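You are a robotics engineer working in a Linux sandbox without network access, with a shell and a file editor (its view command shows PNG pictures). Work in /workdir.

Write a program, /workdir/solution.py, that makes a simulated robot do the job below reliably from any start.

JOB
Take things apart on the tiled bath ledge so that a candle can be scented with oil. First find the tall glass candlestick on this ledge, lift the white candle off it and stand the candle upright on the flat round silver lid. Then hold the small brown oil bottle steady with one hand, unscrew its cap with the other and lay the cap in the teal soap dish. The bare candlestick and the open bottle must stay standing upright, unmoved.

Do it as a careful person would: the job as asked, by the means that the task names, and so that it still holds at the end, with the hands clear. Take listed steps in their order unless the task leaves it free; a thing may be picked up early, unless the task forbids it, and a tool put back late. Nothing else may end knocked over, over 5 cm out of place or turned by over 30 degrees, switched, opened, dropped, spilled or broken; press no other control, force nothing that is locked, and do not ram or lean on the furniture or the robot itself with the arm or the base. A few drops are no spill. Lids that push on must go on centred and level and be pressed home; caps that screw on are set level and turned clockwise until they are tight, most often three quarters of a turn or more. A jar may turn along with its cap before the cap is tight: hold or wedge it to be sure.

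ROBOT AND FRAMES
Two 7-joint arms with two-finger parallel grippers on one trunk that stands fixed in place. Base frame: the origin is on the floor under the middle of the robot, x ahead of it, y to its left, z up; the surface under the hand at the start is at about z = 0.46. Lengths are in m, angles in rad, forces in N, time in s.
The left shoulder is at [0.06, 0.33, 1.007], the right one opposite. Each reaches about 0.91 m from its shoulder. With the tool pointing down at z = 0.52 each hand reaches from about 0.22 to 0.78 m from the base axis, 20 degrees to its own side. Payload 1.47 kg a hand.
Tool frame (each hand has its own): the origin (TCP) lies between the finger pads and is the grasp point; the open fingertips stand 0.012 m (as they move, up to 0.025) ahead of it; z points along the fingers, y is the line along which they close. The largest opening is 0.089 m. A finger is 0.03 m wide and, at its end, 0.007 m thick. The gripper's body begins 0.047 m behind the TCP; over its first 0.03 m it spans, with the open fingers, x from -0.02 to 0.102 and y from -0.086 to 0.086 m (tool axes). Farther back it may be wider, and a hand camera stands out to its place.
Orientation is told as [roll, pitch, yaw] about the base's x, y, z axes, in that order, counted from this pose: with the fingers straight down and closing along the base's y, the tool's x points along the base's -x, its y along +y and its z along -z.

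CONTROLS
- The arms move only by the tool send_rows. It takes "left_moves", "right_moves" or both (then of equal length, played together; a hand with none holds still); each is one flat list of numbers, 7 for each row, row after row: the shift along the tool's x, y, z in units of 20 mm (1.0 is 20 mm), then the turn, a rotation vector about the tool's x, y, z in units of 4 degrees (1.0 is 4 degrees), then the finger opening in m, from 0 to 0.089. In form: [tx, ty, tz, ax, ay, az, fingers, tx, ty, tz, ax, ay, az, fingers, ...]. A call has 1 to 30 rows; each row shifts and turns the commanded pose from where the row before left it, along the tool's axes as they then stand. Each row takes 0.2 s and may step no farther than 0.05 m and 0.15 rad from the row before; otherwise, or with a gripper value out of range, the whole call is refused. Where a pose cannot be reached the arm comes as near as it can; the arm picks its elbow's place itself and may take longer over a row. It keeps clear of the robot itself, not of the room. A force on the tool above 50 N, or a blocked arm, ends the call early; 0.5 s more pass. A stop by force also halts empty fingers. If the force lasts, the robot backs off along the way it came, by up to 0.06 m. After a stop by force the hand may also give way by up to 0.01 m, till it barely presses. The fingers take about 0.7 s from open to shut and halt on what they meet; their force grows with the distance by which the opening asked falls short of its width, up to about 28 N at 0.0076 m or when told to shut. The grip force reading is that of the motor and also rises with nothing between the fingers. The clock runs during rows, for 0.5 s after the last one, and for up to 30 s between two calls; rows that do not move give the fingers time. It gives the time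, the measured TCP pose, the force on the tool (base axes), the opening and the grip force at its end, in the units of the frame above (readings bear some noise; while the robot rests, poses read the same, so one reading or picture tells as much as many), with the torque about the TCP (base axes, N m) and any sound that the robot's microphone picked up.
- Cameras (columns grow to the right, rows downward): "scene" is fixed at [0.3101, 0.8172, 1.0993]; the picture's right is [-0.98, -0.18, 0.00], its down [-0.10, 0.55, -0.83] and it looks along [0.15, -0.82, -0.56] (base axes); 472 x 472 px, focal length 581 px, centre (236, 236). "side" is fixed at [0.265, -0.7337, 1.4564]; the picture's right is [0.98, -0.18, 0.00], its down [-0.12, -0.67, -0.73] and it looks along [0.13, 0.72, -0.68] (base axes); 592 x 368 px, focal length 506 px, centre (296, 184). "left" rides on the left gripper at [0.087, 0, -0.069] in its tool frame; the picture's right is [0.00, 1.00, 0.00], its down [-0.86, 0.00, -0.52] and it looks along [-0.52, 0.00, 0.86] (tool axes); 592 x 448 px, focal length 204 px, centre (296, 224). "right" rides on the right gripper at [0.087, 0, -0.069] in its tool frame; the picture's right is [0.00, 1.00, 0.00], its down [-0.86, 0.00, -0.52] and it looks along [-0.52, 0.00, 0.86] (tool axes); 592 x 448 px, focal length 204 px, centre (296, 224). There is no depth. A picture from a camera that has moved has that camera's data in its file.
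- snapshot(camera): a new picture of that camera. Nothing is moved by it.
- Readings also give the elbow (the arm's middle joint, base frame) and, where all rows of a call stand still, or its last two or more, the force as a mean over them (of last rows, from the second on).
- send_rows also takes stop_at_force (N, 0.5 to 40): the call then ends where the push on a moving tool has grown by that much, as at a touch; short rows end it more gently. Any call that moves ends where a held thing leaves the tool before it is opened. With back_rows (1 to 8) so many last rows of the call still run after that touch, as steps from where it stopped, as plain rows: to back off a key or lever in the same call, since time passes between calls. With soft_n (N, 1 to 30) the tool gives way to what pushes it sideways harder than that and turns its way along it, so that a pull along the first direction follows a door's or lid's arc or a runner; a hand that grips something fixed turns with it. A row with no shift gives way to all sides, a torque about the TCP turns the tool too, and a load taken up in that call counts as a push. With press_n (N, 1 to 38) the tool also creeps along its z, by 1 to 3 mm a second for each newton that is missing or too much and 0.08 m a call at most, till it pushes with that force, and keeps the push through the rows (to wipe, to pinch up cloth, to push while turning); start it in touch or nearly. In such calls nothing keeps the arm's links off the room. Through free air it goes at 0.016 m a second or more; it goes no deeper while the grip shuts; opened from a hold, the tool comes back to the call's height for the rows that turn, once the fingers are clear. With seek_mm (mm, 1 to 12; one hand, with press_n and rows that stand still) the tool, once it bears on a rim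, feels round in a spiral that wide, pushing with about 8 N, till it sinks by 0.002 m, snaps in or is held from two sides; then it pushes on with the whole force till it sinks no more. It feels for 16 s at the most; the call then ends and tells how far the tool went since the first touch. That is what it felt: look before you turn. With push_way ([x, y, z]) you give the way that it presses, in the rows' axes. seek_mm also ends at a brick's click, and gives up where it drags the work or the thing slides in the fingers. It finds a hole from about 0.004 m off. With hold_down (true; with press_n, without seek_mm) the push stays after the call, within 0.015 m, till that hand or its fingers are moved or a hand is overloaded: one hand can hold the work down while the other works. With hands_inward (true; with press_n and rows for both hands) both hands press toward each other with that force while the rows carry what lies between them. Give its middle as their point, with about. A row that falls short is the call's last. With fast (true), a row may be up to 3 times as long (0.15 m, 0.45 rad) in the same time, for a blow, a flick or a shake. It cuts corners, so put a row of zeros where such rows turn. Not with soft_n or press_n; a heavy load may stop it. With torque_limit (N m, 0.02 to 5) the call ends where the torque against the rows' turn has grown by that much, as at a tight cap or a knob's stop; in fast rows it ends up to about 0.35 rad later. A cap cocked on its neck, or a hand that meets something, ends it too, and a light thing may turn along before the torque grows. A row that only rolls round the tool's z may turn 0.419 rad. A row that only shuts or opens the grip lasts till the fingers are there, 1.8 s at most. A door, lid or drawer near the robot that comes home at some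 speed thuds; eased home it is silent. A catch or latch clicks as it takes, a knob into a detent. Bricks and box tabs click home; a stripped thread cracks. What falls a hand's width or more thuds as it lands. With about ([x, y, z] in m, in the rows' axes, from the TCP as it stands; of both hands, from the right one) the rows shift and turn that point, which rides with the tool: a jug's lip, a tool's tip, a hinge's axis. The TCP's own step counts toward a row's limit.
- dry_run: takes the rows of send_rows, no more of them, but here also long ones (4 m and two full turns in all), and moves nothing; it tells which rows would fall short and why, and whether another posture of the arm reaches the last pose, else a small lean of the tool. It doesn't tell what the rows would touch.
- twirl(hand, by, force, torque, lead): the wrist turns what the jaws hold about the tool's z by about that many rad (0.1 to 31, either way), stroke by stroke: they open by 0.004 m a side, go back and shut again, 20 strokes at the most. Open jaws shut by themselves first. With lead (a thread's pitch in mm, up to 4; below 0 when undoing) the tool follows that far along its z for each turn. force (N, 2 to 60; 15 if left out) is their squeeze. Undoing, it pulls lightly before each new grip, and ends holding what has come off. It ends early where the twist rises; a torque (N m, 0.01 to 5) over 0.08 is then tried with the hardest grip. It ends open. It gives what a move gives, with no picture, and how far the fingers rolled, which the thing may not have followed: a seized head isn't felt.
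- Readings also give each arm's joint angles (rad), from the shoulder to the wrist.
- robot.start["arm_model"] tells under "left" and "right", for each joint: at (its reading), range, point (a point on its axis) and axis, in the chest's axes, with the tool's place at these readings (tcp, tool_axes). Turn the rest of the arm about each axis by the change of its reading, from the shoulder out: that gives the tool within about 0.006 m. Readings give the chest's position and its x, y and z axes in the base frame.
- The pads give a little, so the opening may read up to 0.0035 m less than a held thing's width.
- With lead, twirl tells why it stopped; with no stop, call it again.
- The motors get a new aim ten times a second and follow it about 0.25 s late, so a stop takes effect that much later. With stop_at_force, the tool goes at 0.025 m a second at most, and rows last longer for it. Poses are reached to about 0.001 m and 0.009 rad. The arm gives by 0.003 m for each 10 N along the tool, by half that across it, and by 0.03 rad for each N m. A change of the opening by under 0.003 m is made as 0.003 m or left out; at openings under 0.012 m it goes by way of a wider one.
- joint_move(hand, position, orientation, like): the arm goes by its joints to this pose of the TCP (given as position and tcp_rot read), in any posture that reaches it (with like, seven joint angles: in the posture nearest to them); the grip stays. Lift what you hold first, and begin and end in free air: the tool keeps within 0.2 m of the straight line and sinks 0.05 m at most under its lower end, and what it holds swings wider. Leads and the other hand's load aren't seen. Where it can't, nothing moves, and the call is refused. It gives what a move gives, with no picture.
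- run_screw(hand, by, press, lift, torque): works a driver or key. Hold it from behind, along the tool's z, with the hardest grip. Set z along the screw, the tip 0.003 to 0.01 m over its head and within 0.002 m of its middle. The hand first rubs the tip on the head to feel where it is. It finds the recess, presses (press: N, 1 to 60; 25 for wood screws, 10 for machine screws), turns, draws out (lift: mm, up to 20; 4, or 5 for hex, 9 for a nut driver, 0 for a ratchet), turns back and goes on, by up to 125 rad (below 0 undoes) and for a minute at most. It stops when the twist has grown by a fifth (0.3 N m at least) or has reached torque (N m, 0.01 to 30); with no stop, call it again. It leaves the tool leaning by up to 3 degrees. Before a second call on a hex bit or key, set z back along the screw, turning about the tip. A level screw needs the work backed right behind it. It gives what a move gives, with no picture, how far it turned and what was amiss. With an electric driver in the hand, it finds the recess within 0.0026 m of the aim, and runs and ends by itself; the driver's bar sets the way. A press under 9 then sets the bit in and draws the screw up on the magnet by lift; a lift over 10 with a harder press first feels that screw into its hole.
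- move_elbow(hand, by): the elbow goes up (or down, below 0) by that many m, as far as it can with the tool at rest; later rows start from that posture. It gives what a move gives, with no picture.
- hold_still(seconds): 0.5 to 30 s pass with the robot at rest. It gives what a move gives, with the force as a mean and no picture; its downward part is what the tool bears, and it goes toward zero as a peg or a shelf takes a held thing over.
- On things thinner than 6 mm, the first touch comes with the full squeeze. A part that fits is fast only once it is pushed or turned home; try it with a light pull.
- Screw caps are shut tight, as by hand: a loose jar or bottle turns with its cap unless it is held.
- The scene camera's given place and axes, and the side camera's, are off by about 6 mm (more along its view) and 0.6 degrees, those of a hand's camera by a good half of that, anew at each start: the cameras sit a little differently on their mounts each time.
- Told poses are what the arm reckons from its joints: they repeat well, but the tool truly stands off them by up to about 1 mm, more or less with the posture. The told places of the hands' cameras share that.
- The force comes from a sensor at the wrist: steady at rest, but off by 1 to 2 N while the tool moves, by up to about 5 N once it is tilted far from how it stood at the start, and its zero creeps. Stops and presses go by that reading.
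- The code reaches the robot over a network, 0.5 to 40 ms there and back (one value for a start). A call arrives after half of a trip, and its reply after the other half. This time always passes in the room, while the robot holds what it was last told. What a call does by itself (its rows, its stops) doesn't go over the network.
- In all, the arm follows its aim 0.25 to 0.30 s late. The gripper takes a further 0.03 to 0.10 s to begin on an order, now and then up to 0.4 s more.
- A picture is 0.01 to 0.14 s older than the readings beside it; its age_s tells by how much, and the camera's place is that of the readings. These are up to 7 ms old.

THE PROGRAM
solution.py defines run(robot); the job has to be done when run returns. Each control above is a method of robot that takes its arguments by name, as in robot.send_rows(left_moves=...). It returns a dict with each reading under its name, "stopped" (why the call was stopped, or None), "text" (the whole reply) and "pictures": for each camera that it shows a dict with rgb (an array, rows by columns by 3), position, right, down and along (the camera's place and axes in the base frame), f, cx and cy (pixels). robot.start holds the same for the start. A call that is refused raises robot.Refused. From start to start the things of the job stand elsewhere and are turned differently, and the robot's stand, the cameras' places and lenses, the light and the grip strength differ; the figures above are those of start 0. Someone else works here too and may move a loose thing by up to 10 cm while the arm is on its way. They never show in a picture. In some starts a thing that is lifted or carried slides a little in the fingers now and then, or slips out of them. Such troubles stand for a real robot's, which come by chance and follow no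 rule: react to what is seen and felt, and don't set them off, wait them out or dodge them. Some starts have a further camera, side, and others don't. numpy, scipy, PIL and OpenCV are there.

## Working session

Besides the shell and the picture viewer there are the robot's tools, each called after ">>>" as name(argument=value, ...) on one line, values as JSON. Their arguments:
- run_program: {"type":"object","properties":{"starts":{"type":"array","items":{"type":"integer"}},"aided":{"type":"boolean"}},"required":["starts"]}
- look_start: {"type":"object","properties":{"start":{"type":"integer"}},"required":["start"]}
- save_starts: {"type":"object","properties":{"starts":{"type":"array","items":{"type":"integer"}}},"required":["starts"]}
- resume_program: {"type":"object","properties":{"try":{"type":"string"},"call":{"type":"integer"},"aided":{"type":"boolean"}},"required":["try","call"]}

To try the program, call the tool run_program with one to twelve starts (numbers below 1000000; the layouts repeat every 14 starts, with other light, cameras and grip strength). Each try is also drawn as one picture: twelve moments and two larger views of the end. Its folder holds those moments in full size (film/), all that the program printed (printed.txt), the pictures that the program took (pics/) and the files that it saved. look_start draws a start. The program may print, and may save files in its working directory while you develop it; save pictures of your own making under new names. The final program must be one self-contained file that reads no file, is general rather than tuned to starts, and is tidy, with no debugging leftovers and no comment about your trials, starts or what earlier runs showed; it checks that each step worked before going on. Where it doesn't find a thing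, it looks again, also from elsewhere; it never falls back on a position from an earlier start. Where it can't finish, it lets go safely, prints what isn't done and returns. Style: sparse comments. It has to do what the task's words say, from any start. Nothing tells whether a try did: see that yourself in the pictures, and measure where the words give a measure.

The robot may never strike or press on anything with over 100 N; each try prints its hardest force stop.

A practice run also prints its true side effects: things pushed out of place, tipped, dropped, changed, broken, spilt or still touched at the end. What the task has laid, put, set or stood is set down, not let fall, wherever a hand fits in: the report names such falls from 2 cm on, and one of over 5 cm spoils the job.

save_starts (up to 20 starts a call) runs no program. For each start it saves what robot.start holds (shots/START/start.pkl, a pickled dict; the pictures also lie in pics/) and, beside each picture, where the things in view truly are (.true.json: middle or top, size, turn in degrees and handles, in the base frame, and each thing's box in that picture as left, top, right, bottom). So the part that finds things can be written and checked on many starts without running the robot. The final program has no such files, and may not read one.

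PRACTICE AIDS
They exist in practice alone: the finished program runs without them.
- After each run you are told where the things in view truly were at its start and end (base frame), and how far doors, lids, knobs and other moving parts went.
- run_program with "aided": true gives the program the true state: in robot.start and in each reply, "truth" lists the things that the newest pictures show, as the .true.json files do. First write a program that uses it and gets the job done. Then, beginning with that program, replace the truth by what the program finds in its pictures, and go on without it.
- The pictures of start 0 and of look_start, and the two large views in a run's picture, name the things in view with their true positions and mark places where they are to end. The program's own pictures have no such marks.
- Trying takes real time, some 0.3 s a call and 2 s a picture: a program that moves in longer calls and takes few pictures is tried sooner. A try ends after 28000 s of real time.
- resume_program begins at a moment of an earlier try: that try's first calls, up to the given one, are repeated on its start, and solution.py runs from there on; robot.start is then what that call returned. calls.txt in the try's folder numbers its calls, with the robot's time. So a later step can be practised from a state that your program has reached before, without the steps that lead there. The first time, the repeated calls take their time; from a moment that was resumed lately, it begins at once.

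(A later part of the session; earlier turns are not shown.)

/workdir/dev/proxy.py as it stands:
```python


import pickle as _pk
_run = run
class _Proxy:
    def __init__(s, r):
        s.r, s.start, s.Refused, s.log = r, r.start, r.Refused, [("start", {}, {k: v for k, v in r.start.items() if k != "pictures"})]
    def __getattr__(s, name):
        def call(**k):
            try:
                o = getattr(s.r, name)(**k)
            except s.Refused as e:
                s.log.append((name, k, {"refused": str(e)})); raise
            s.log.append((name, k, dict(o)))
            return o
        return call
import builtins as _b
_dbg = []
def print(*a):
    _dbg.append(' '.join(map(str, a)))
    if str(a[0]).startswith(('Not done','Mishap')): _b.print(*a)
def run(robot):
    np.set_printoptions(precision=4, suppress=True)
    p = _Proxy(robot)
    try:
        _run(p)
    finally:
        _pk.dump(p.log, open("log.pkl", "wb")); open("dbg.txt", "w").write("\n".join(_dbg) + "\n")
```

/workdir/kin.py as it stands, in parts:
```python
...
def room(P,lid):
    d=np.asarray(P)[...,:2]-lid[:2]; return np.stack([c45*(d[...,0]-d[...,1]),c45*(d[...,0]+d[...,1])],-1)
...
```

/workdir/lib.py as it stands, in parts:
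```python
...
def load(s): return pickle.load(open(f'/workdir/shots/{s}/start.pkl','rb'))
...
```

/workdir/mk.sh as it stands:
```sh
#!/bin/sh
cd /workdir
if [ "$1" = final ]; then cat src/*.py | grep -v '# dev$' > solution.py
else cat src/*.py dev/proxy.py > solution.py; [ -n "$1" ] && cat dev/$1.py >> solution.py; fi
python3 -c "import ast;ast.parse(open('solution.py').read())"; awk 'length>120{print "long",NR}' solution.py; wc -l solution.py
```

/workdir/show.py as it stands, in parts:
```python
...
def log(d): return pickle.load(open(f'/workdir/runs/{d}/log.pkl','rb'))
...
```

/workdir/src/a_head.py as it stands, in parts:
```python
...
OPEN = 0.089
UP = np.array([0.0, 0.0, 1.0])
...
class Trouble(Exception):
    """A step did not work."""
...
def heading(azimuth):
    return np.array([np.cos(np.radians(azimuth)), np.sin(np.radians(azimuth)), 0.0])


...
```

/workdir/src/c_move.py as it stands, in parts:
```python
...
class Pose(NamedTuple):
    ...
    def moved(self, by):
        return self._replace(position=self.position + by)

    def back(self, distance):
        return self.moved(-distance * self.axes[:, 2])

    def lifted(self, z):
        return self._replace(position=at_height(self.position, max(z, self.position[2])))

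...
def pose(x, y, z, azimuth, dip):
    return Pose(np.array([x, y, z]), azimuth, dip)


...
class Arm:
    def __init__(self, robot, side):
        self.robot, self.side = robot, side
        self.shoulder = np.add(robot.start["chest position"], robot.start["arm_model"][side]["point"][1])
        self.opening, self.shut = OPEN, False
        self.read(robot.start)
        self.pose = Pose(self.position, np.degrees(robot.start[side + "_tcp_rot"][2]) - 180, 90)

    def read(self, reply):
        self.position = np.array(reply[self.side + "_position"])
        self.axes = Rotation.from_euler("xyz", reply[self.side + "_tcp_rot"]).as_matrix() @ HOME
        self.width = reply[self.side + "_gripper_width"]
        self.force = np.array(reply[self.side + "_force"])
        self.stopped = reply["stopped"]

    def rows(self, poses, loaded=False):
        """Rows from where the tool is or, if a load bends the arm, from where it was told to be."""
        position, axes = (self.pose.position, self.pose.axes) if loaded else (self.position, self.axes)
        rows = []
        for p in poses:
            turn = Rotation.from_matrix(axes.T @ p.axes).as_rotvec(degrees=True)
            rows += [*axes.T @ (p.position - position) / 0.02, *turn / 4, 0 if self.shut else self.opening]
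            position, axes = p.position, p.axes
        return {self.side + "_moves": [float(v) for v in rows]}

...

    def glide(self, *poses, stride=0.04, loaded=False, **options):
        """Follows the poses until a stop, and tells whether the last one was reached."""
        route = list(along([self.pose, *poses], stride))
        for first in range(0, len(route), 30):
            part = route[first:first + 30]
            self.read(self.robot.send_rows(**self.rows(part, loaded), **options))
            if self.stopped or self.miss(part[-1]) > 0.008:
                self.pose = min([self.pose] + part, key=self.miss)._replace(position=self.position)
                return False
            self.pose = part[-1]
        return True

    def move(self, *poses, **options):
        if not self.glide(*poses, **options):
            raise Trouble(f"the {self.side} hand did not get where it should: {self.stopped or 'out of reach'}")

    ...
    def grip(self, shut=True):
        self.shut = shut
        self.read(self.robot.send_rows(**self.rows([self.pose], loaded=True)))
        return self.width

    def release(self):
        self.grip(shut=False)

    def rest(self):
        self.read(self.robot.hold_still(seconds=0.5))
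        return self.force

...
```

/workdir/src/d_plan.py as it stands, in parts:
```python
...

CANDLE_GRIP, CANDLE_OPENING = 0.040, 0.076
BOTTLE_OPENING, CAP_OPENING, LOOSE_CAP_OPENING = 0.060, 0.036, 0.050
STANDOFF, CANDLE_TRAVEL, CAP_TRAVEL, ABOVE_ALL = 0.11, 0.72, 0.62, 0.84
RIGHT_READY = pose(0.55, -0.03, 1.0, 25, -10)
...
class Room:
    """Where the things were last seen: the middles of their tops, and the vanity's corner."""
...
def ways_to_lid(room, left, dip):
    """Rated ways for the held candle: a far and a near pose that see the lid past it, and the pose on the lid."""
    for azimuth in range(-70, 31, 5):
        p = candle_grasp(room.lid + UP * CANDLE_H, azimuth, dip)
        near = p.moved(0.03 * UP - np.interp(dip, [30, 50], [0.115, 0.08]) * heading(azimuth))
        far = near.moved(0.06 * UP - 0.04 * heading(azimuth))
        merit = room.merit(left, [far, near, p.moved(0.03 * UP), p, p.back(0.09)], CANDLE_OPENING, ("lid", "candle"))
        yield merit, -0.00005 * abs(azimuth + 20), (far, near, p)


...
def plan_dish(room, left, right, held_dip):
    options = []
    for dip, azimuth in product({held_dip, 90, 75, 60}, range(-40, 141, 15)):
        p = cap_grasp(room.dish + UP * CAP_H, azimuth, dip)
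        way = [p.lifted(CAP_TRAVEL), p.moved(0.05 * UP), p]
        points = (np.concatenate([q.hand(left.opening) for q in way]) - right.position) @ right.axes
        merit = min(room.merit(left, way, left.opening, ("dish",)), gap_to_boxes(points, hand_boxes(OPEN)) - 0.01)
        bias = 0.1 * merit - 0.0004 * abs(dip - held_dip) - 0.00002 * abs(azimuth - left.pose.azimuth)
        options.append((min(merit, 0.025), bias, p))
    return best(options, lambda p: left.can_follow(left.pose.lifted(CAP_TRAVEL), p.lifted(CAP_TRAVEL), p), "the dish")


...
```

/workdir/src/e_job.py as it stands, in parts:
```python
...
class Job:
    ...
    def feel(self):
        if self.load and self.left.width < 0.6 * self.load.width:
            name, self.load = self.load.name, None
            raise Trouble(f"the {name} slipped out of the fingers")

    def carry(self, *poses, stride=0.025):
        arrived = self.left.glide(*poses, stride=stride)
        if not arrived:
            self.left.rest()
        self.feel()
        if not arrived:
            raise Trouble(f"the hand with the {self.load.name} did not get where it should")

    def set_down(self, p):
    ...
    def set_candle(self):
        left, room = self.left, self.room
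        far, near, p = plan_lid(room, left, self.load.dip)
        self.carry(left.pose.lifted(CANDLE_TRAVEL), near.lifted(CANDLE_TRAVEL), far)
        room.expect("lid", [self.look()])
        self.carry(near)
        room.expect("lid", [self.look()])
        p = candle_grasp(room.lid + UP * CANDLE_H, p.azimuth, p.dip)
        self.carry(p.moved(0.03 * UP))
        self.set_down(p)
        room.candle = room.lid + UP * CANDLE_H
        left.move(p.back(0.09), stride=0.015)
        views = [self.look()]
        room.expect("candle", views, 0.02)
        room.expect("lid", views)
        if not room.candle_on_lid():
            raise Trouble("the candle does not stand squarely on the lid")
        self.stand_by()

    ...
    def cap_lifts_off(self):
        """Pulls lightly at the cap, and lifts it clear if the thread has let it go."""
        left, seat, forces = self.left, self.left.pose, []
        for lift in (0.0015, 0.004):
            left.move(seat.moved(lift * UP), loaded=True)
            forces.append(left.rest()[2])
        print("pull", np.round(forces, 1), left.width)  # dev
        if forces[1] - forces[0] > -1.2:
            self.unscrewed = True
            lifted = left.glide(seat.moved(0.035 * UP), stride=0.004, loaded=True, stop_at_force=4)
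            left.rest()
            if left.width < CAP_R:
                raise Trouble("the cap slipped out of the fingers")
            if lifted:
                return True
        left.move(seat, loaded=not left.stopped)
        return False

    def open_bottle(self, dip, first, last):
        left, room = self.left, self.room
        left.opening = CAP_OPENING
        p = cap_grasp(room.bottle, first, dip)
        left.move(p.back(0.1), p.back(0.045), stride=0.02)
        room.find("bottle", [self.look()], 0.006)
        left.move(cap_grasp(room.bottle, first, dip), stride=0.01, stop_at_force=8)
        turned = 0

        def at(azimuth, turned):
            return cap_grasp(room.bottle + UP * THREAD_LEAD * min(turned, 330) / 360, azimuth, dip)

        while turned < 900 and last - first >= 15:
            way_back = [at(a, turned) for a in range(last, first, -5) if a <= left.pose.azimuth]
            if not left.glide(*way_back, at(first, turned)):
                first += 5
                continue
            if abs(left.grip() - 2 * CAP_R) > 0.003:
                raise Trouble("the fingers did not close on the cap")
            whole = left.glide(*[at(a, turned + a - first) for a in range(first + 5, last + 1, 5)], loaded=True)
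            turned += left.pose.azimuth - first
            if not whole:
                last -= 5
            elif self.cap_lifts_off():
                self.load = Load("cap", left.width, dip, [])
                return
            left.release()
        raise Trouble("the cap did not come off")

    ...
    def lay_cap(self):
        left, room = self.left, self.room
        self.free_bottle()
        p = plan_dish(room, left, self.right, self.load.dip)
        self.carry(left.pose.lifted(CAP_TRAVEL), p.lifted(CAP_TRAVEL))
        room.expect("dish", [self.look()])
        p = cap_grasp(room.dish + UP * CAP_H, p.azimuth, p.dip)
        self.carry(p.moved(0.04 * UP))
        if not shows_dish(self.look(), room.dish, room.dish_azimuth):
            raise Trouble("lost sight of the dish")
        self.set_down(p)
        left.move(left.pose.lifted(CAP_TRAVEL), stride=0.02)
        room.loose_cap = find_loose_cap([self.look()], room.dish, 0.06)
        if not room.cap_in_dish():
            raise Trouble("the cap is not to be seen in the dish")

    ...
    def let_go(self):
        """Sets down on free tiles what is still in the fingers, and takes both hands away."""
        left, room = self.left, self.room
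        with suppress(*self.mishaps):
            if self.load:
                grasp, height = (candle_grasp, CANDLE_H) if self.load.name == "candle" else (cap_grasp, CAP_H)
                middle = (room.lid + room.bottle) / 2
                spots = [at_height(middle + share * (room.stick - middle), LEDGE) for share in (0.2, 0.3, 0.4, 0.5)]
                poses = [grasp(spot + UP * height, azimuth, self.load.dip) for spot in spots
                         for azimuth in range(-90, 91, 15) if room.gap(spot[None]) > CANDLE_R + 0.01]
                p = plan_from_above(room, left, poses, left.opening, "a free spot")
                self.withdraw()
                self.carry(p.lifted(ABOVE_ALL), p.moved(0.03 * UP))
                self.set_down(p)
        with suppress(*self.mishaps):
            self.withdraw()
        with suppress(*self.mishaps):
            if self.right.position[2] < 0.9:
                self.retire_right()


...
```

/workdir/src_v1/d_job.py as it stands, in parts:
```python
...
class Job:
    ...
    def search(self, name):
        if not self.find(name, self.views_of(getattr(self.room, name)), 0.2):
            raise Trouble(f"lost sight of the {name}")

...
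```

```bash
cd /workdir && grep bottle runs/014_start206/dbg.txt | cut -c1-100; cat > t5.py <<'E'
import sys
from show import *
from scipy.spatial.transform import Rotation as R
np.set_printoptions(precision=1,suppress=True,linewidth=200)
d=sys.argv[1]; a,b=int(sys.argv[2]),int(sys.argv[3]); H=np.diag([-1.,1,-1])
P=A=None
for i,(n,k,o) in enumerate(log(d)):
    if 'left_position' not in o: continue
    m=np.array(o['left_position']); M=R.from_euler('xyz',o['left_tcp_rot']).as_matrix()@H
    if n=='joint_move' and k['hand']=='left': P=np.array(k['position']); A=R.from_euler('xyz',k['orientation']).as_matrix()@H
    if P is None: continue
    if 'left_moves' in k and n=='send_rows':
        for r in np.reshape(k['left_moves'],(-1,7)):
            P=P+A@r[:3]*.02; A=A@R.from_rotvec(r[3:6]*4,degrees=True).as_matrix()
        if o['stopped']: P,A=m,M
    if a<=i<=b and (n!='hold_still' or len(sys.argv)>4): print(i,n[:4],len(k.get('left_moves',[]))//7,'cmd',P*1e3,'meas-cmd',(m-P)*1e3,'rot',R.from_matrix(M@A.T).as_rotvec(degrees=True),'w',o['left_gripper_width'],'F',o['left_force'],'q',np.array(o['left_joint angles']))
E
python3 t5.py 014_start206 48 100
```

```text
find bottle 5 None [0.5093 0.1423 0.543 ]
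find bottle 1 [0.5093 0.1423 0.543 ] [0.5103 0.1412 0.543 ]
plan the bottle 0.0292 (25, 90, -5, 55)
find bottle 1 [0.5103 0.1412 0.543 ] [0.5097 0.1411 0.543 ]
find bottle 1 [0.5097 0.1411 0.543 ] [0.5087 0.1416 0.543 ]
48 send 3 cmd [482.1 299.6 740. ] meas-cmd [-0.5  0.2 -0.4] rot [0.1 0.  0.1] w 0.076 F [0.0, -0.1, -0.2] q [ 0.6  0.4 -0.5  2.4  0.4  0.4 -0.2]
53 send 0 cmd [482.1 299.6 740. ] meas-cmd [-0.2  0.3 -0. ] rot [0.1 0.  0. ] w 0.076 F [0.0, -0.1, -0.1] q [ 0.6  0.4 -0.5  2.4  0.4  0.4 -0.2]
54 send 7 cmd [533.4 173.6 680.1] meas-cmd [ 0.1  0.5 -0.7] rot [ 0.2 -0.1  0.1] w 0.076 F [0.3, 0.1, 0.1] q [ 0.8  0.7 -0.4  2.1  0.6  0.5  0.6]
57 send 0 cmd [533.4 173.6 680.1] meas-cmd [-0.1 -0.  -0.6] rot [ 0.1 -0.2 -0.1] w 0.076 F [0.0, -0.3, 0.1] q [ 0.8  0.7 -0.4  2.1  0.6  0.5  0.6]
58 send 0 cmd [533.4 173.6 680.1] meas-cmd [-0.1 -0.  -0.6] rot [ 0.1 -0.2 -0.1] w 0.076 F [0.2, -0.3, 0.1] q [ 0.8  0.7 -0.4  2.1  0.6  0.5  0.6]
59 send 10 cmd [509.6 141.  598.7] meas-cmd [-0.2  0.2 -0.6] rot [-0.  -0.1 -0.1] w 0.036 F [0.1, 0.5, 0.3] q [ 0.6  0.9 -0.2  2.   0.5  0.3 -0.1]
62 send 5 cmd [509.2 141.6 553.3] meas-cmd [-0.6  0.5 -0.4] rot [-0.1  0.1 -0.1] w 0.036 F [0.0, -0.2, 0.1] q [ 0.6  1.  -0.1  1.9  0.5  0.2 -0.1]
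63 send 1 cmd [509.3 141.1 553.4] meas-cmd [-0.5 -0.2 -0.5] rot [-0.2  0.2 -0.1] w 0.036 F [-0.2, -0.2, 0.1] q [ 0.6  1.  -0.1  1.9  0.5  0.2 -0.1]
64 send 1 cmd [509.3 141.1 553.4] meas-cmd [-0.7 -0.9 -0.4] rot [-0.3  0.2 -0.1] w 0.0236 F [-0.1, -2.5, 0.2] q [ 0.6  1.  -0.1  1.9  0.5  0.2 -0.1]
65 send 12 cmd [509.3 141.1 553.9] meas-cmd [ 0.2 -1.9 -0.3] rot [-0.4 -0.1  0.1] w 0.0236 F [-0.8, -4.3, 0.7] q [ 0.8  1.  -0.3  1.9  0.9  0.3  0.7]
66 send 1 cmd [509.3 141.1 555.4] meas-cmd [ 0.5 -1.6 -1.1] rot [-0.3 -0.1  0.1] w 0.0236 F [-0.2, -4.0, -1.0] q [ 0.8  1.  -0.3  1.9  0.9  0.3  0.7]
68 send 1 cmd [509.3 141.1 557.9] meas-cmd [ 0.2 -1.  -2.2] rot [-0.2 -0.2  0.2] w 0.0236 F [1.1, -3.6, -4.0] q [ 0.8  1.  -0.3  1.9  0.9  0.3  0.7]
70 send 1 cmd [509.3 141.1 553.9] meas-cmd [ 0.5 -2.2  0.1] rot [-0.3 -0.   0.1] w 0.0236 F [-0.8, -3.9, 0.5] q [ 0.8  1.  -0.3  1.9  0.9  0.3  0.7]
71 send 1 cmd [509.3 141.1 553.9] meas-cmd [ 0.5 -1.7  0.1] rot [-0.4 -0.1  0.3] w 0.0355 F [0.2, -0.1, 0.1] q [ 0.8  1.  -0.3  1.9  0.9  0.3  0.7]
72 send 13 cmd [508.1 143.4 553.4] meas-cmd [-0.4 -0.6 -1.2] rot [ 0.1  0.3 -0.1] w 0.0355 F [0.2, -0.2, -0.3] q [ 0.6  1.  -0.1  1.9  0.5  0.2 -0.1]
73 send 1 cmd [508.1 143.4 553.4] meas-cmd [-0.3 -2.6 -0.7] rot [-0.3  0.3 -0.4] w 0.0232 F [-0.6, -2.5, 0.3] q [ 0.6  1.  -0.1  1.9  0.5  0.2 -0.1]
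74 send 12 cmd [508.1 143.4 553.9] meas-cmd [ 0.1 -3.6 -0.3] rot [-0.6  0.2 -0.2] w 0.0232 F [-0.5, -4.5, 1.4] q [ 0.8  1.  -0.3  1.9  0.9  0.3  0.7]
75 send 1 cmd [508.1 143.4 555.4] meas-cmd [ 0.3 -3.3 -1.2] rot [-0.6  0.2 -0.1] w 0.0232 F [0.2, -3.6, -0.1] q [ 0.8  1.  -0.3  1.9  0.9  0.3  0.7]
77 send 1 cmd [508.2 143.3 557.9] meas-cmd [ 0.  -2.7 -2.3] rot [-0.5  0.1 -0.1] w 0.0232 F [1.2, -4.0, -3.2] q [ 0.8  1.  -0.3  1.9  0.9  0.3  0.7]
79 send 1 cmd [508.1 143.4 553.9] meas-cmd [ 0.3 -3.1 -0.2] rot [-0.6  0.2 -0.1] w 0.0232 F [-0.2, -4.9, 1.3] q [ 0.8  1.  -0.3  1.9  0.9  0.3  0.7]
80 send 1 cmd [508.1 143.4 553.9] meas-cmd [ 0.9 -4.2  0. ] rot [-0.7  0.1 -0.2] w 0.0355 F [0.1, -0.1, 0.0] q [ 0.8  1.  -0.3  1.9  0.9  0.3  0.7]
81 send 13 cmd [507.8 145.8 554. ] meas-cmd [ 0.2 -1.  -1.7] rot [-0.1  0.  -0. ] w 0.0355 F [1.0, -0.9, -0.2] q [ 0.6  1.  -0.1  2.   0.5  0.2 -0. ]
82 send 1 cmd [507.8 145.8 554. ] meas-cmd [-0.2 -4.  -0.3] rot [-0.6 -0.1 -0.3] w 0.0236 F [0.7, -4.9, 0.5] q [ 0.6  1.  -0.1  2.   0.5  0.2 -0. ]
83 send 12 cmd [507.8 145.8 554.5] meas-cmd [-0.1 -5.1 -0.3] rot [-0.7 -0.1 -0.3] w 0.0236 F [0.9, -5.9, 0.8] q [ 0.8  1.  -0.3  1.9  0.9  0.3  0.7]
84 send 1 cmd [507.8 145.8 556. ] meas-cmd [-0.2 -4.8 -1.3] rot [-0.8 -0.2 -0.3] w 0.0236 F [1.2, -5.7, -0.5] q [ 0.8  1.  -0.3  1.9  0.9  0.3  0.7]
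86 send 1 cmd [507.8 145.7 558.5] meas-cmd [-0.3 -4.1 -2.1] rot [-0.7 -0.2 -0.3] w 0.0236 F [2.3, -5.4, -3.1] q [ 0.8  1.  -0.3  1.9  0.9  0.3  0.7]
88 send 1 cmd [507.8 145.8 554.5] meas-cmd [-0.1 -5.1 -0.3] rot [-0.8 -0.  -0.3] w 0.0236 F [0.5, -5.9, 1.3] q [ 0.8  1.  -0.3  1.9  0.9  0.3  0.7]
89 send 1 cmd [507.8 145.8 554.5] meas-cmd [ 0.3 -6.3 -0.4] rot [-0.9 -0.1 -0.4] w 0.0355 F [0.2, -0.1, -0.1] q [ 0.8  1.  -0.3  1.9  0.9  0.3  0.7]
90 send 13 cmd [508.3 147.9 555. ] meas-cmd [ 0.3 -1.4 -1.6] rot [-0.3 -0.   0.1] w 0.036 F [1.9, -2.3, -0.1] q [ 0.6  1.  -0.1  2.   0.5  0.2 -0. ]
91 send 1 cmd [508.3 147.9 555. ] meas-cmd [ 0.1 -5.9 -0.2] rot [-0.4 -0.  -0.3] w 0.0232 F [0.5, -5.8, 1.0] q [ 0.6  1.  -0.1  2.   0.5  0.2 -0. ]
92 send 12 cmd [508.3 147.9 555.5] meas-cmd [ 0.2 -6.7 -0.8] rot [-0.8  0.3 -0.8] w 0.0232 F [0.5, -6.6, 2.6] q [ 0.8  1.  -0.3  1.9  0.9  0.3  0.7]
93 send 1 cmd [508.3 147.9 557. ] meas-cmd [-0.4 -6.  -1.4] rot [-0.7  0.3 -0.8] w 0.0232 F [1.8, -6.6, 0.5] q [ 0.8  1.  -0.3  1.9  0.9  0.3  0.7]
95 send 1 cmd [508.3 147.8 559.5] meas-cmd [-0.  -5.5 -2.8] rot [-0.6  0.2 -0.9] w 0.0232 F [2.0, -6.3, -1.4] q [ 0.8  1.  -0.3  1.9  0.9  0.3  0.7]
97 send 1 cmd [508.3 147.9 555.5] meas-cmd [ 0.1 -6.5 -0.7] rot [-0.8  0.4 -0.9] w 0.0232 F [0.8, -6.8, 2.5] q [ 0.8  1.  -0.3  1.9  0.9  0.3  0.7]
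98 send 1 cmd [508.3 147.9 555.5] meas-cmd [ 0.1 -8.  -0.6] rot [-1.1  0.3 -1.2] w 0.0355 F [0.2, -0.2, 0.0] q [ 0.8  1.  -0.3  1.9  0.9  0.3  0.7]
99 send 13 cmd [508.5 149.6 555.6] meas-cmd [ 0.1 -2.7 -1.5] rot [-0.1 -0.3 -0.2] w 0.036 F [1.6, -2.9, -0.2] q [ 0.6  1.  -0.1  2.   0.5  0.2 -0. ]
100 send 1 cmd [508.5 149.6 555.6] meas-cmd [-0.  -6.5 -0.8] rot [-0.8  0.1 -0.8] w 0.0232 F [0.6, -6.7, 1.6] q [ 0.6  1.  -0.1  2.   0.5  0.2 -0. ]
```

```bash
cd /workdir && python3 t5.py 013_start201 60 175 | awk '$3==1 && /w 0.02/ && !(s) {print; s=1} /w 0.03/ {s=0}' | cut -c1-120; python3 - <<'E'
def sub(f,a,b,n=1):
    s=open(f).read(); assert s.count(a)==n,(f,a,s.count(a)); open(f,'w').write(s.replace(a,b))
f='src/c_move.py'
sub(f,'self.opening, self.shut = OPEN, False\n','self.opening, self.shut, self.strained = OPEN, False, False\n')
sub(f,'''    def rows(self, poses, loaded=False):
        """Rows from where the tool is or, if a load bends the arm, from where it was told to be."""
        position, axes = (self.pose.position, self.pose.axes) if loaded else (self.position, self.axes)
''','''    def rows(self, poses):
        """Rows from where the tool is or, if a grip may have drawn it aside, from where it was told to be."""
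        position, axes = (self.pose.position, self.pose.axes) if self.strained else (self.position, self.axes)
''')
sub(f,'def glide(self, *poses, stride=0.04, loaded=False, **options):','def glide(self, *poses, stride=0.04, **options):')
sub(f,'self.rows(part, loaded)','self.rows(part)')
sub(f,'''_replace(position=self.position)
                return False
            self.pose = part[-1]
''','''_replace(position=self.position)
                self.strained = False
                return False
            self.pose, self.strained = part[-1], self.shut
''')
sub(f,'''        self.shut = shut
        self.read(self.robot.send_rows(**self.rows([self.pose], loaded=True)))
''','''        self.shut, self.strained = shut, True
        self.read(self.robot.send_rows(**self.rows([self.pose])))
''')
f='src/e_job.py'
sub(f,', loaded=True)',')',2)
sub(f,'loaded=True, ','')
sub(f,', loaded=not left.stopped','')
sub(f,'''        self.carry(p.moved(0.03 * UP))
        self.set_down(p)
        room.candle''','''        self.carry(p.moved(HOVER * UP))
        self.set_down(p)
        room.candle''')
sub(f,'self.carry(p.lifted(ABOVE_ALL), p.moved(0.03 * UP))','self.carry(p.lifted(ABOVE_ALL), p.moved(HOVER * UP))')
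sub(f,'self.carry(p.moved(0.04 * UP))','self.carry(p.moved(HOVER * UP))')
f='src/d_plan.py'
sub(f,'CANDLE_GRIP, CANDLE_OPENING = 0.040, 0.076','CANDLE_GRIP, CANDLE_OPENING = 0.036, 0.076')
sub(f,'STANDOFF, CANDLE_TRAVEL, CAP_TRAVEL, ABOVE_ALL = 0.11, 0.72, 0.62, 0.84','STANDOFF, HOVER = 0.11, 0.05\nCANDLE_TRAVEL, CAP_TRAVEL, ABOVE_ALL = 0.72, 0.62, 0.84')
sub(f,'near = p.moved(0.03 * UP - np.interp(dip, [30, 50], [0.115, 0.08]) * heading(azimuth))','near = p.moved(HOVER * UP - np.interp(dip, [30, 50], [0.128, 0.086]) * heading(azimuth))')
sub(f,'far = near.moved(0.06 * UP','far = near.moved(0.05 * UP')
sub(f,'[far, near, p.moved(0.03 * UP), p, p.back(0.09)]','[far, near, p.moved(HOVER * UP), p, p.back(0.09)]')
sub(f,'way = [p.lifted(CAP_TRAVEL), p.moved(0.05 * UP), p]','way = [p.lifted(CAP_TRAVEL), p.moved(HOVER * UP), p]')
E
grep -n loaded src/*.py; python3 t_plan.py | cut -c1-110
```

```text
66 send 1 cmd [547.7 109.7 557.7] meas-cmd [-0.2 -0.  -0.3] rot [0.2 0.1 0.3] w 0.0235 F [0.8, 0.0, 0.5] q [ 0.5  1.1 -0
75 send 1 cmd [547.9 109.1 558.1] meas-cmd [-0.3  0.3 -0.4] rot [ 0.2 -0.  -0.1] w 0.0235 F [-0.6, -0.3, 1.1] q [ 0.5  1
84 send 1 cmd [547.6 108.9 558.7] meas-cmd [-0.1  0.5 -0.2] rot [ 0.2 -0.   0.1] w 0.0231 F [-0.2, -0.3, 0.4] q [ 0.5  1
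93 send 1 cmd [547.8 108.9 559.6] meas-cmd [-0.1  0.9 -0.9] rot [ 0. -0.  0.] w 0.0231 F [-0.4, -0.1, 0.9] q [ 0.5  1.1 
102 send 1 cmd [547.1 108.9 559.5] meas-cmd [ 0.2  1.2 -1.1] rot [ 0.2 -0.1  0.1] w 0.0231 F [0.0, -0.4, 0.9] q [ 0.5  1
111 send 1 cmd [547.8 108.3 560.3] meas-cmd [-0.   1.5 -1.5] rot [ 0.3  0.1 -0.2] w 0.0235 F [-0.5, -0.5, 0.9] q [ 0.5  
120 send 1 cmd [547.2 108.4 561.1] meas-cmd [ 0.3  1.5 -2. ] rot [ 0.  -0.1  0.1] w 0.0235 F [0.2, -0.3, 0.5] q [ 0.5  1
129 send 1 cmd [547.6 108.1 561.5] meas-cmd [-0.1  1.4 -2.3] rot [ 0.2 -0.2  0.1] w 0.0235 F [-0.4, 0.0, 0.8] q [ 0.5  1
138 send 1 cmd [547.7 108.1 562.4] meas-cmd [ 0.1  1.7 -2.8] rot [ 0.1 -0.  -0.2] w 0.0231 F [-0.4, -0.3, 0.9] q [ 0.5  
147 send 1 cmd [547.  107.6 562.5] meas-cmd [ 0.2  1.5 -3.1] rot [ 0.  -0.  -0.1] w 0.0231 F [0.1, -0.5, 0.7] q [ 0.5  1
0 [0.0466, -55.0, 45.0] [0.047, -70.0] [0.0292, 30.0, 90.0, 0.0, 60.0] [0.025, 80.0, 90.0] t 1.7 0.6 0.3
1 [0.0403, -105.0, 40.0] [0.0468, -65.0] [0.0292, 25.0, 90.0, -5.0, 55.0] [0.025, 50.0, 75.0] t 1.5 0.5 0.3
2 [0.0284, -90.0, 35.0] [0.0401, -20.0] [0.0292, 25.0, 90.0, -5.0, 55.0] [0.025, 50.0, 90.0] t 1.5 0.5 0.3
3 [0.0451, -40.0, 55.0] [0.0451, -35.0] [0.0292, 20.0, 90.0, -10.0, 50.0] [0.025, 50.0, 90.0] t 1.6 0.6 0.3
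4 [0.0348, -85.0, 35.0] [0.0462, -70.0] [0.0292, 25.0, 90.0, -5.0, 55.0] [0.025, 50.0, 90.0] t 1.5 0.6 0.3
5 [0.0436, -40.0, 45.0] [0.0436, -65.0] [0.0186, 45.0, 110.0, 75.0, 105.0] [0.025, 110.0, 110.0] t 1.6 0.5 0.4
6 [0.012, -70.0, 30.0] [0.0441, -50.0] [0.0292, 25.0, 90.0, -5.0, 55.0] [0.025, 50.0, 75.0] t 1.1 0.5 0.2
7 [0.0468, -85.0, 40.0] [0.0468, -65.0] [0.0292, 25.0, 90.0, -5.0, 55.0] [0.025, 50.0, 90.0] t 1.5 0.5 0.3
8 [0.0469, -65.0, 50.0] [0.0469, -70.0] [0.0292, 25.0, 90.0, -5.0, 55.0] [0.025, 50.0, 90.0] t 1.5 0.5 0.3
9 [0.0457, -55.0, 45.0] [0.0457, -60.0] [0.0292, 60.0, 90.0, 30.0, 90.0] [0.025, 95.0, 90.0] t 1.3 0.5 0.3
10 [0.0437, -40.0, 45.0] [0.0451, -55.0] [0.0292, 25.0, 90.0, -5.0, 55.0] [0.025, 50.0, 90.0] t 1.7 0.6 0.3
11 [0.0458, -40.0, 60.0] [0.0458, -35.0] [0.03, 10.0, 100.0, -5.0, 55.0] [0.025, 110.0, 100.0] t 1.7 0.6 0.3
12 [0.0228, -65.0, 40.0] [0.0393, -30.0] [0.0292, 25.0, 90.0, -5.0, 55.0] [0.025, 50.0, 90.0] t 1.3 0.5 0.3
13 [0.045, -40.0, 55.0] [0.045, -35.0] [0.0292, 25.0, 90.0, -5.0, 55.0] [0.025, 50.0, 90.0] t 1.6 0.5 0.3
```

```bash
cd /workdir && python3 t5.py 013_start201 118 172 | cut -c1-118 | sed 's/rot \[[^]]*\]//' | awk 'NR<9 || NR>21'; python3 show.py "
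L=log('013_start201'); print(L[118][2]['text'][:900])"
```

```text
118 send 1 cmd [545.5 108.5 560.5] meas-cmd [ 0.4  0.9 -1.9]  w 0.0357 F [0.3, -0.7, 0.6] q [ 0.5 
119 send 7 cmd [547.2 108.4 561.1] meas-cmd [ 0.7  1.2 -1.9]  w 0.0357 F [0.4, -0.7, 0.5] q [ 0.5 
120 send 1 cmd [547.2 108.4 561.1] meas-cmd [ 0.3  1.5 -2. ]  w 0.0235 F [0.2, -0.3, 0.5] q [ 0.5 
121 send 6 cmd [544.9 108.6 561.4] meas-cmd [-0.1  2.  -1.9]  w 0.0235 F [-0.4, -0.5, 0.6] q [ 0.5
122 send 1 cmd [544.9 108.6 562.9] meas-cmd [-0.3  1.6 -3.1]  w 0.0235 F [0.2, 0.4, -1.1] q [ 0.5 
124 send 1 cmd [544.9 108.6 565.4] meas-cmd [ 0.3  1.5 -4. ]  w 0.0235 F [0.8, 1.7, -4.7] q [ 0.5 
126 send 1 cmd [544.9 108.6 561.4] meas-cmd [ 0.1  0.9 -1.9]  w 0.0235 F [-1.3, 1.4, 0.7] q [ 0.5 
127 send 1 cmd [544.9 108.6 561.4] meas-cmd [-0.   1.1 -2.1]  w 0.0357 F [0.4, -0.5, 0.5] q [ 0.5 
145 send 1 cmd [545.4 108.3 562.7] meas-cmd [ 0.5  1.6 -2.6]  w 0.0357 F [0.2, -0.6, 0.5] q [ 0.5  1.
146 send 7 cmd [547.  107.6 562.5] meas-cmd [ 0.4  1.4 -3.1]  w 0.0357 F [0.5, -0.6, 0.4] q [ 0.5 
147 send 1 cmd [547.  107.6 562.5] meas-cmd [ 0.2  1.5 -3.1]  w 0.0231 F [0.1, -0.5, 0.7] q [ 0.5 
148 send 6 cmd [544.7 107.8 562.8] meas-cmd [ 0.4  1.8 -3.2]  w 0.0231 F [0.2, -0.7, 0.6] q [ 0.5 
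149 send 1 cmd [544.7 107.8 564.3] meas-cmd [ 0.4  1.8 -3.8]  w 0.0231 F [0.1, -0.8, 0.5] q [ 0.5 
151 send 1 cmd [544.7 107.8 566.8] meas-cmd [ 0.7  1.6 -2.7]  w 0.0231 F [0.0, -0.5, 0.4] q [ 0.5 
153 send 8 cmd [544.8 107.8 597.8] meas-cmd [ 0.1  2.1 -4. ]  w 0.0231 F [0.6, -0.4, 0.4] q [ 0.5 
155 send 0 cmd [544.8 107.8 597.8] meas-cmd [ 0.3  2.1 -4. ]  w 0.0231 F [0.2, -0.5, 0.9] q [ 0.5 
156 send 0 cmd [544.8 107.8 597.8] meas-cmd [ 0.2  2.1 -4. ]  w 0.0231 F [0.3, -0.6, 0.3] q [ 0.5 
158 send 7 cmd [473.  226.2 624.1] meas-cmd [ 0.1  1.5 -3.3]  w 0.0231 F [0.2, -0.9, 0.3] q [ 0.4 
161 send 4 cmd [473.1 222.7 544.2] meas-cmd [ 0.6  1.6 -3.9]  w 0.0231 F [0.5, -0.7, 0.4] q [ 0.3 
164 send 7 cmd [473.6 222.5 518.6] meas-cmd [-0.3  1.5 -4.5]  w 0.0231 F [0.4, -0.6, 0.6] q [ 0.3 
165 send 29 cmd [474.2 225.2 495.6] meas-cmd [0. 0. 0.]  w 0.0231 F [0.3, -0.5, 0.9] q [ 0.3  1.1 -0.1  
166 send 1 cmd [474.2 225.2 495.6] meas-cmd [-0.1 -1.   0.4]  w 0.0353 F [0.6, -0.4, 1.1] q [ 0.3  1.1 -
167 send 7 cmd [474.3 226.2 619.6] meas-cmd [-0.8 -1.6  0. ]  w 0.0353 F [0.4, -0.4, 0.8] q [ 0.4 
170 send 10 cmd [473.8 228.1 820.2] meas-cmd [-0.6 -1.1  0. ]  w 0.0353 F [0.4, -0.7, 0.4] q [ 0.5
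171 send 1 cmd [474.8 226.3 820. ] meas-cmd [ 0.6 -0.9  0.6]  w 0.0353 F [0.0, -0.6, 0.6] q [ 0.5 
172 send 4 cmd [519.4 340.9 839.4] meas-cmd [ 0.3 -1.4  0.2]  w 0.0353 F [0.2, -0.8, 0.6] q [ 0.4 
clock: 156.7
left_position: [0.5459, 0.1094, 0.5586]
left_tcp_rot: [0.003, -0.349, -1.402]
left_force: [0.3, -0.7, 0.6]
left_mean force: [-0.28, -0.18, 0.21]
left_moment: [0.11, 0.07, -0.04]
left_gripper_width: 0.0357
left_finger_force: 0.0
left_joint angles: [0.525, 1.052, -0.112, 1.78, 1.347, 0.38, 0.932]
left_elbow: [0.3061, 0.195, 1.1069]
right_position: [0.5346, 0.0982, 0.4981]
right_tcp_rot: [-0.012, 1.288, -2.545]
right_force: [1.0, 2.0, 1.2]
right_mean force: [1.88, 1.29, 1.37]
right_moment: [-0.08, 0.02, 0.03]
right_gripper_width: 0.0313
right_finger_force: 27.9
right_joint angles: [0.632, 1.543, 0.15, 1.457, -3.067, 1.154, 2.978]
right_elbow: [0.2931, -0.1501, 0.9631]
left joints allow a turn about the tool's z of: [5.76, -2.094]
chest position: [0.0001, 0.0, 1.0069]
chest axes: [[1.0, 0.0, 0.0], [0.0, 1.0, 0.0], [0.0, 0.0, 1.0]]
```

```bash
cd /workdir && python3 - <<'E'
def sub(f,a,b,n=1):
    s=open(f).read(); assert s.count(a)==n,(f,a,s.count(a)); open(f,'w').write(s.replace(a,b))
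f='src/e_job.py'
sub(f,'''            way_back = [at(a, turned) for a in range(last, first, -5) if a <= left.pose.azimuth]
            if not left.glide(*way_back, at(first, turned)):
''','''            way_back = [at(a, turned) for a in range(last, first - 1, -5) if a <= left.pose.azimuth]
            if not (left.glide(*way_back) and left.glide(at(first, turned))):
''')
E
cat > dev/fake.py <<'E'


import os as _os, re as _re
_m = _re.search(r"start(\d+)", _os.getcwd())
_S = int(_m.group(1)) if _m else 0
_K = _S // 1400
_b.print("scenario", _K)
_survey, _carry, _n = Job.survey, Job.carry, {}
def _fake_survey(self):
    _survey(self)
    r, g = self.room, np.random.default_rng(_S)
    if _K == 1:
        r.candle = r.stick = r.candle + 0.05 * heading(g.uniform(100, 200))
        r.lid = r.lid + 0.07 * heading(g.uniform(60, 140))
        r.bottle = r.bottle + 0.08 * heading(g.uniform(0, 360))
        r.dish = r.dish + 0.09 * heading(g.uniform(0, 130))
    if _K == 2: r.lid = r.lid + 0.08 * heading(g.uniform(60, 140))
def _nudge(self):
    if _K == 2 and not _n.get("b"): _n["b"] = 1; self.room.bottle = self.room.bottle + 0.08 * heading(_S * 50 % 360)
    if _K == 2 and not _n.get("d"): _n["d"] = 1; self.room.dish = self.room.dish + 0.09 * heading(_S * 50 % 130)
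    _cap_step(self)
_cap_step = Job.cap_step
def _fake_carry(self, *poses, **k):
    name = self.load.name
    _n[name] = _n.get(name, 0) + 1
    def drop():
        self.left.release(); self.left.rest(); self.left.move(self.left.pose.moved(UP * 0.0)); 
        if name == "cap" or _K != 3: self.left.move(self.left.pose.moved(UP * 0.05)); self.left.grip()
        else: self.left.move(self.left.pose.back(0.06)); self.left.grip()
    if _K == 3 and name == "candle" and _n[name] == 2: drop(); self.feel()
    if _K == 3 and name == "cap" and _n[name] == 1:
        self.left.move(self.left.pose.moved((self.room.dish - self.room.bottle) * [0.4, 0.4, 0])); drop(); self.feel()
    if _K == 4 and name == "candle" and _n[name] == 4:
        self.left.move(poses[0].moved(-0.04 * UP), stop_at_force=4) if 0 else self.left.glide(poses[0].moved(-0.035 * UP), stop_at_force=4); drop(); self.feel()
    if _K == 4 and name == "cap" and _n[name] == 1: drop(); self.feel()
    if _K == 5 and name == "candle" and _n[name] == 3:
        self.left.move(self.left.pose.lifted(0.72), Pose((self.left.position + poses[1].position) / 2, poses[1].azimuth, poses[1].dip).lifted(0.72)); drop(); self.feel()
    if _K == 6 and name == "candle" and _n[name] == 3: Room.expect = _fail
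    if _K == 7 and name == "cap": Room.expect = _fail
    _carry(self, *poses, **k)
def _fail(self, name, *a): raise Trouble("faked loss of " + name)
Job.survey, Job.carry, Job.cap_step = _fake_survey, _fake_carry, _nudge
E
./mk.sh fake
```

```text
long 1078
long 1133
long 1136
1141 solution.py
```

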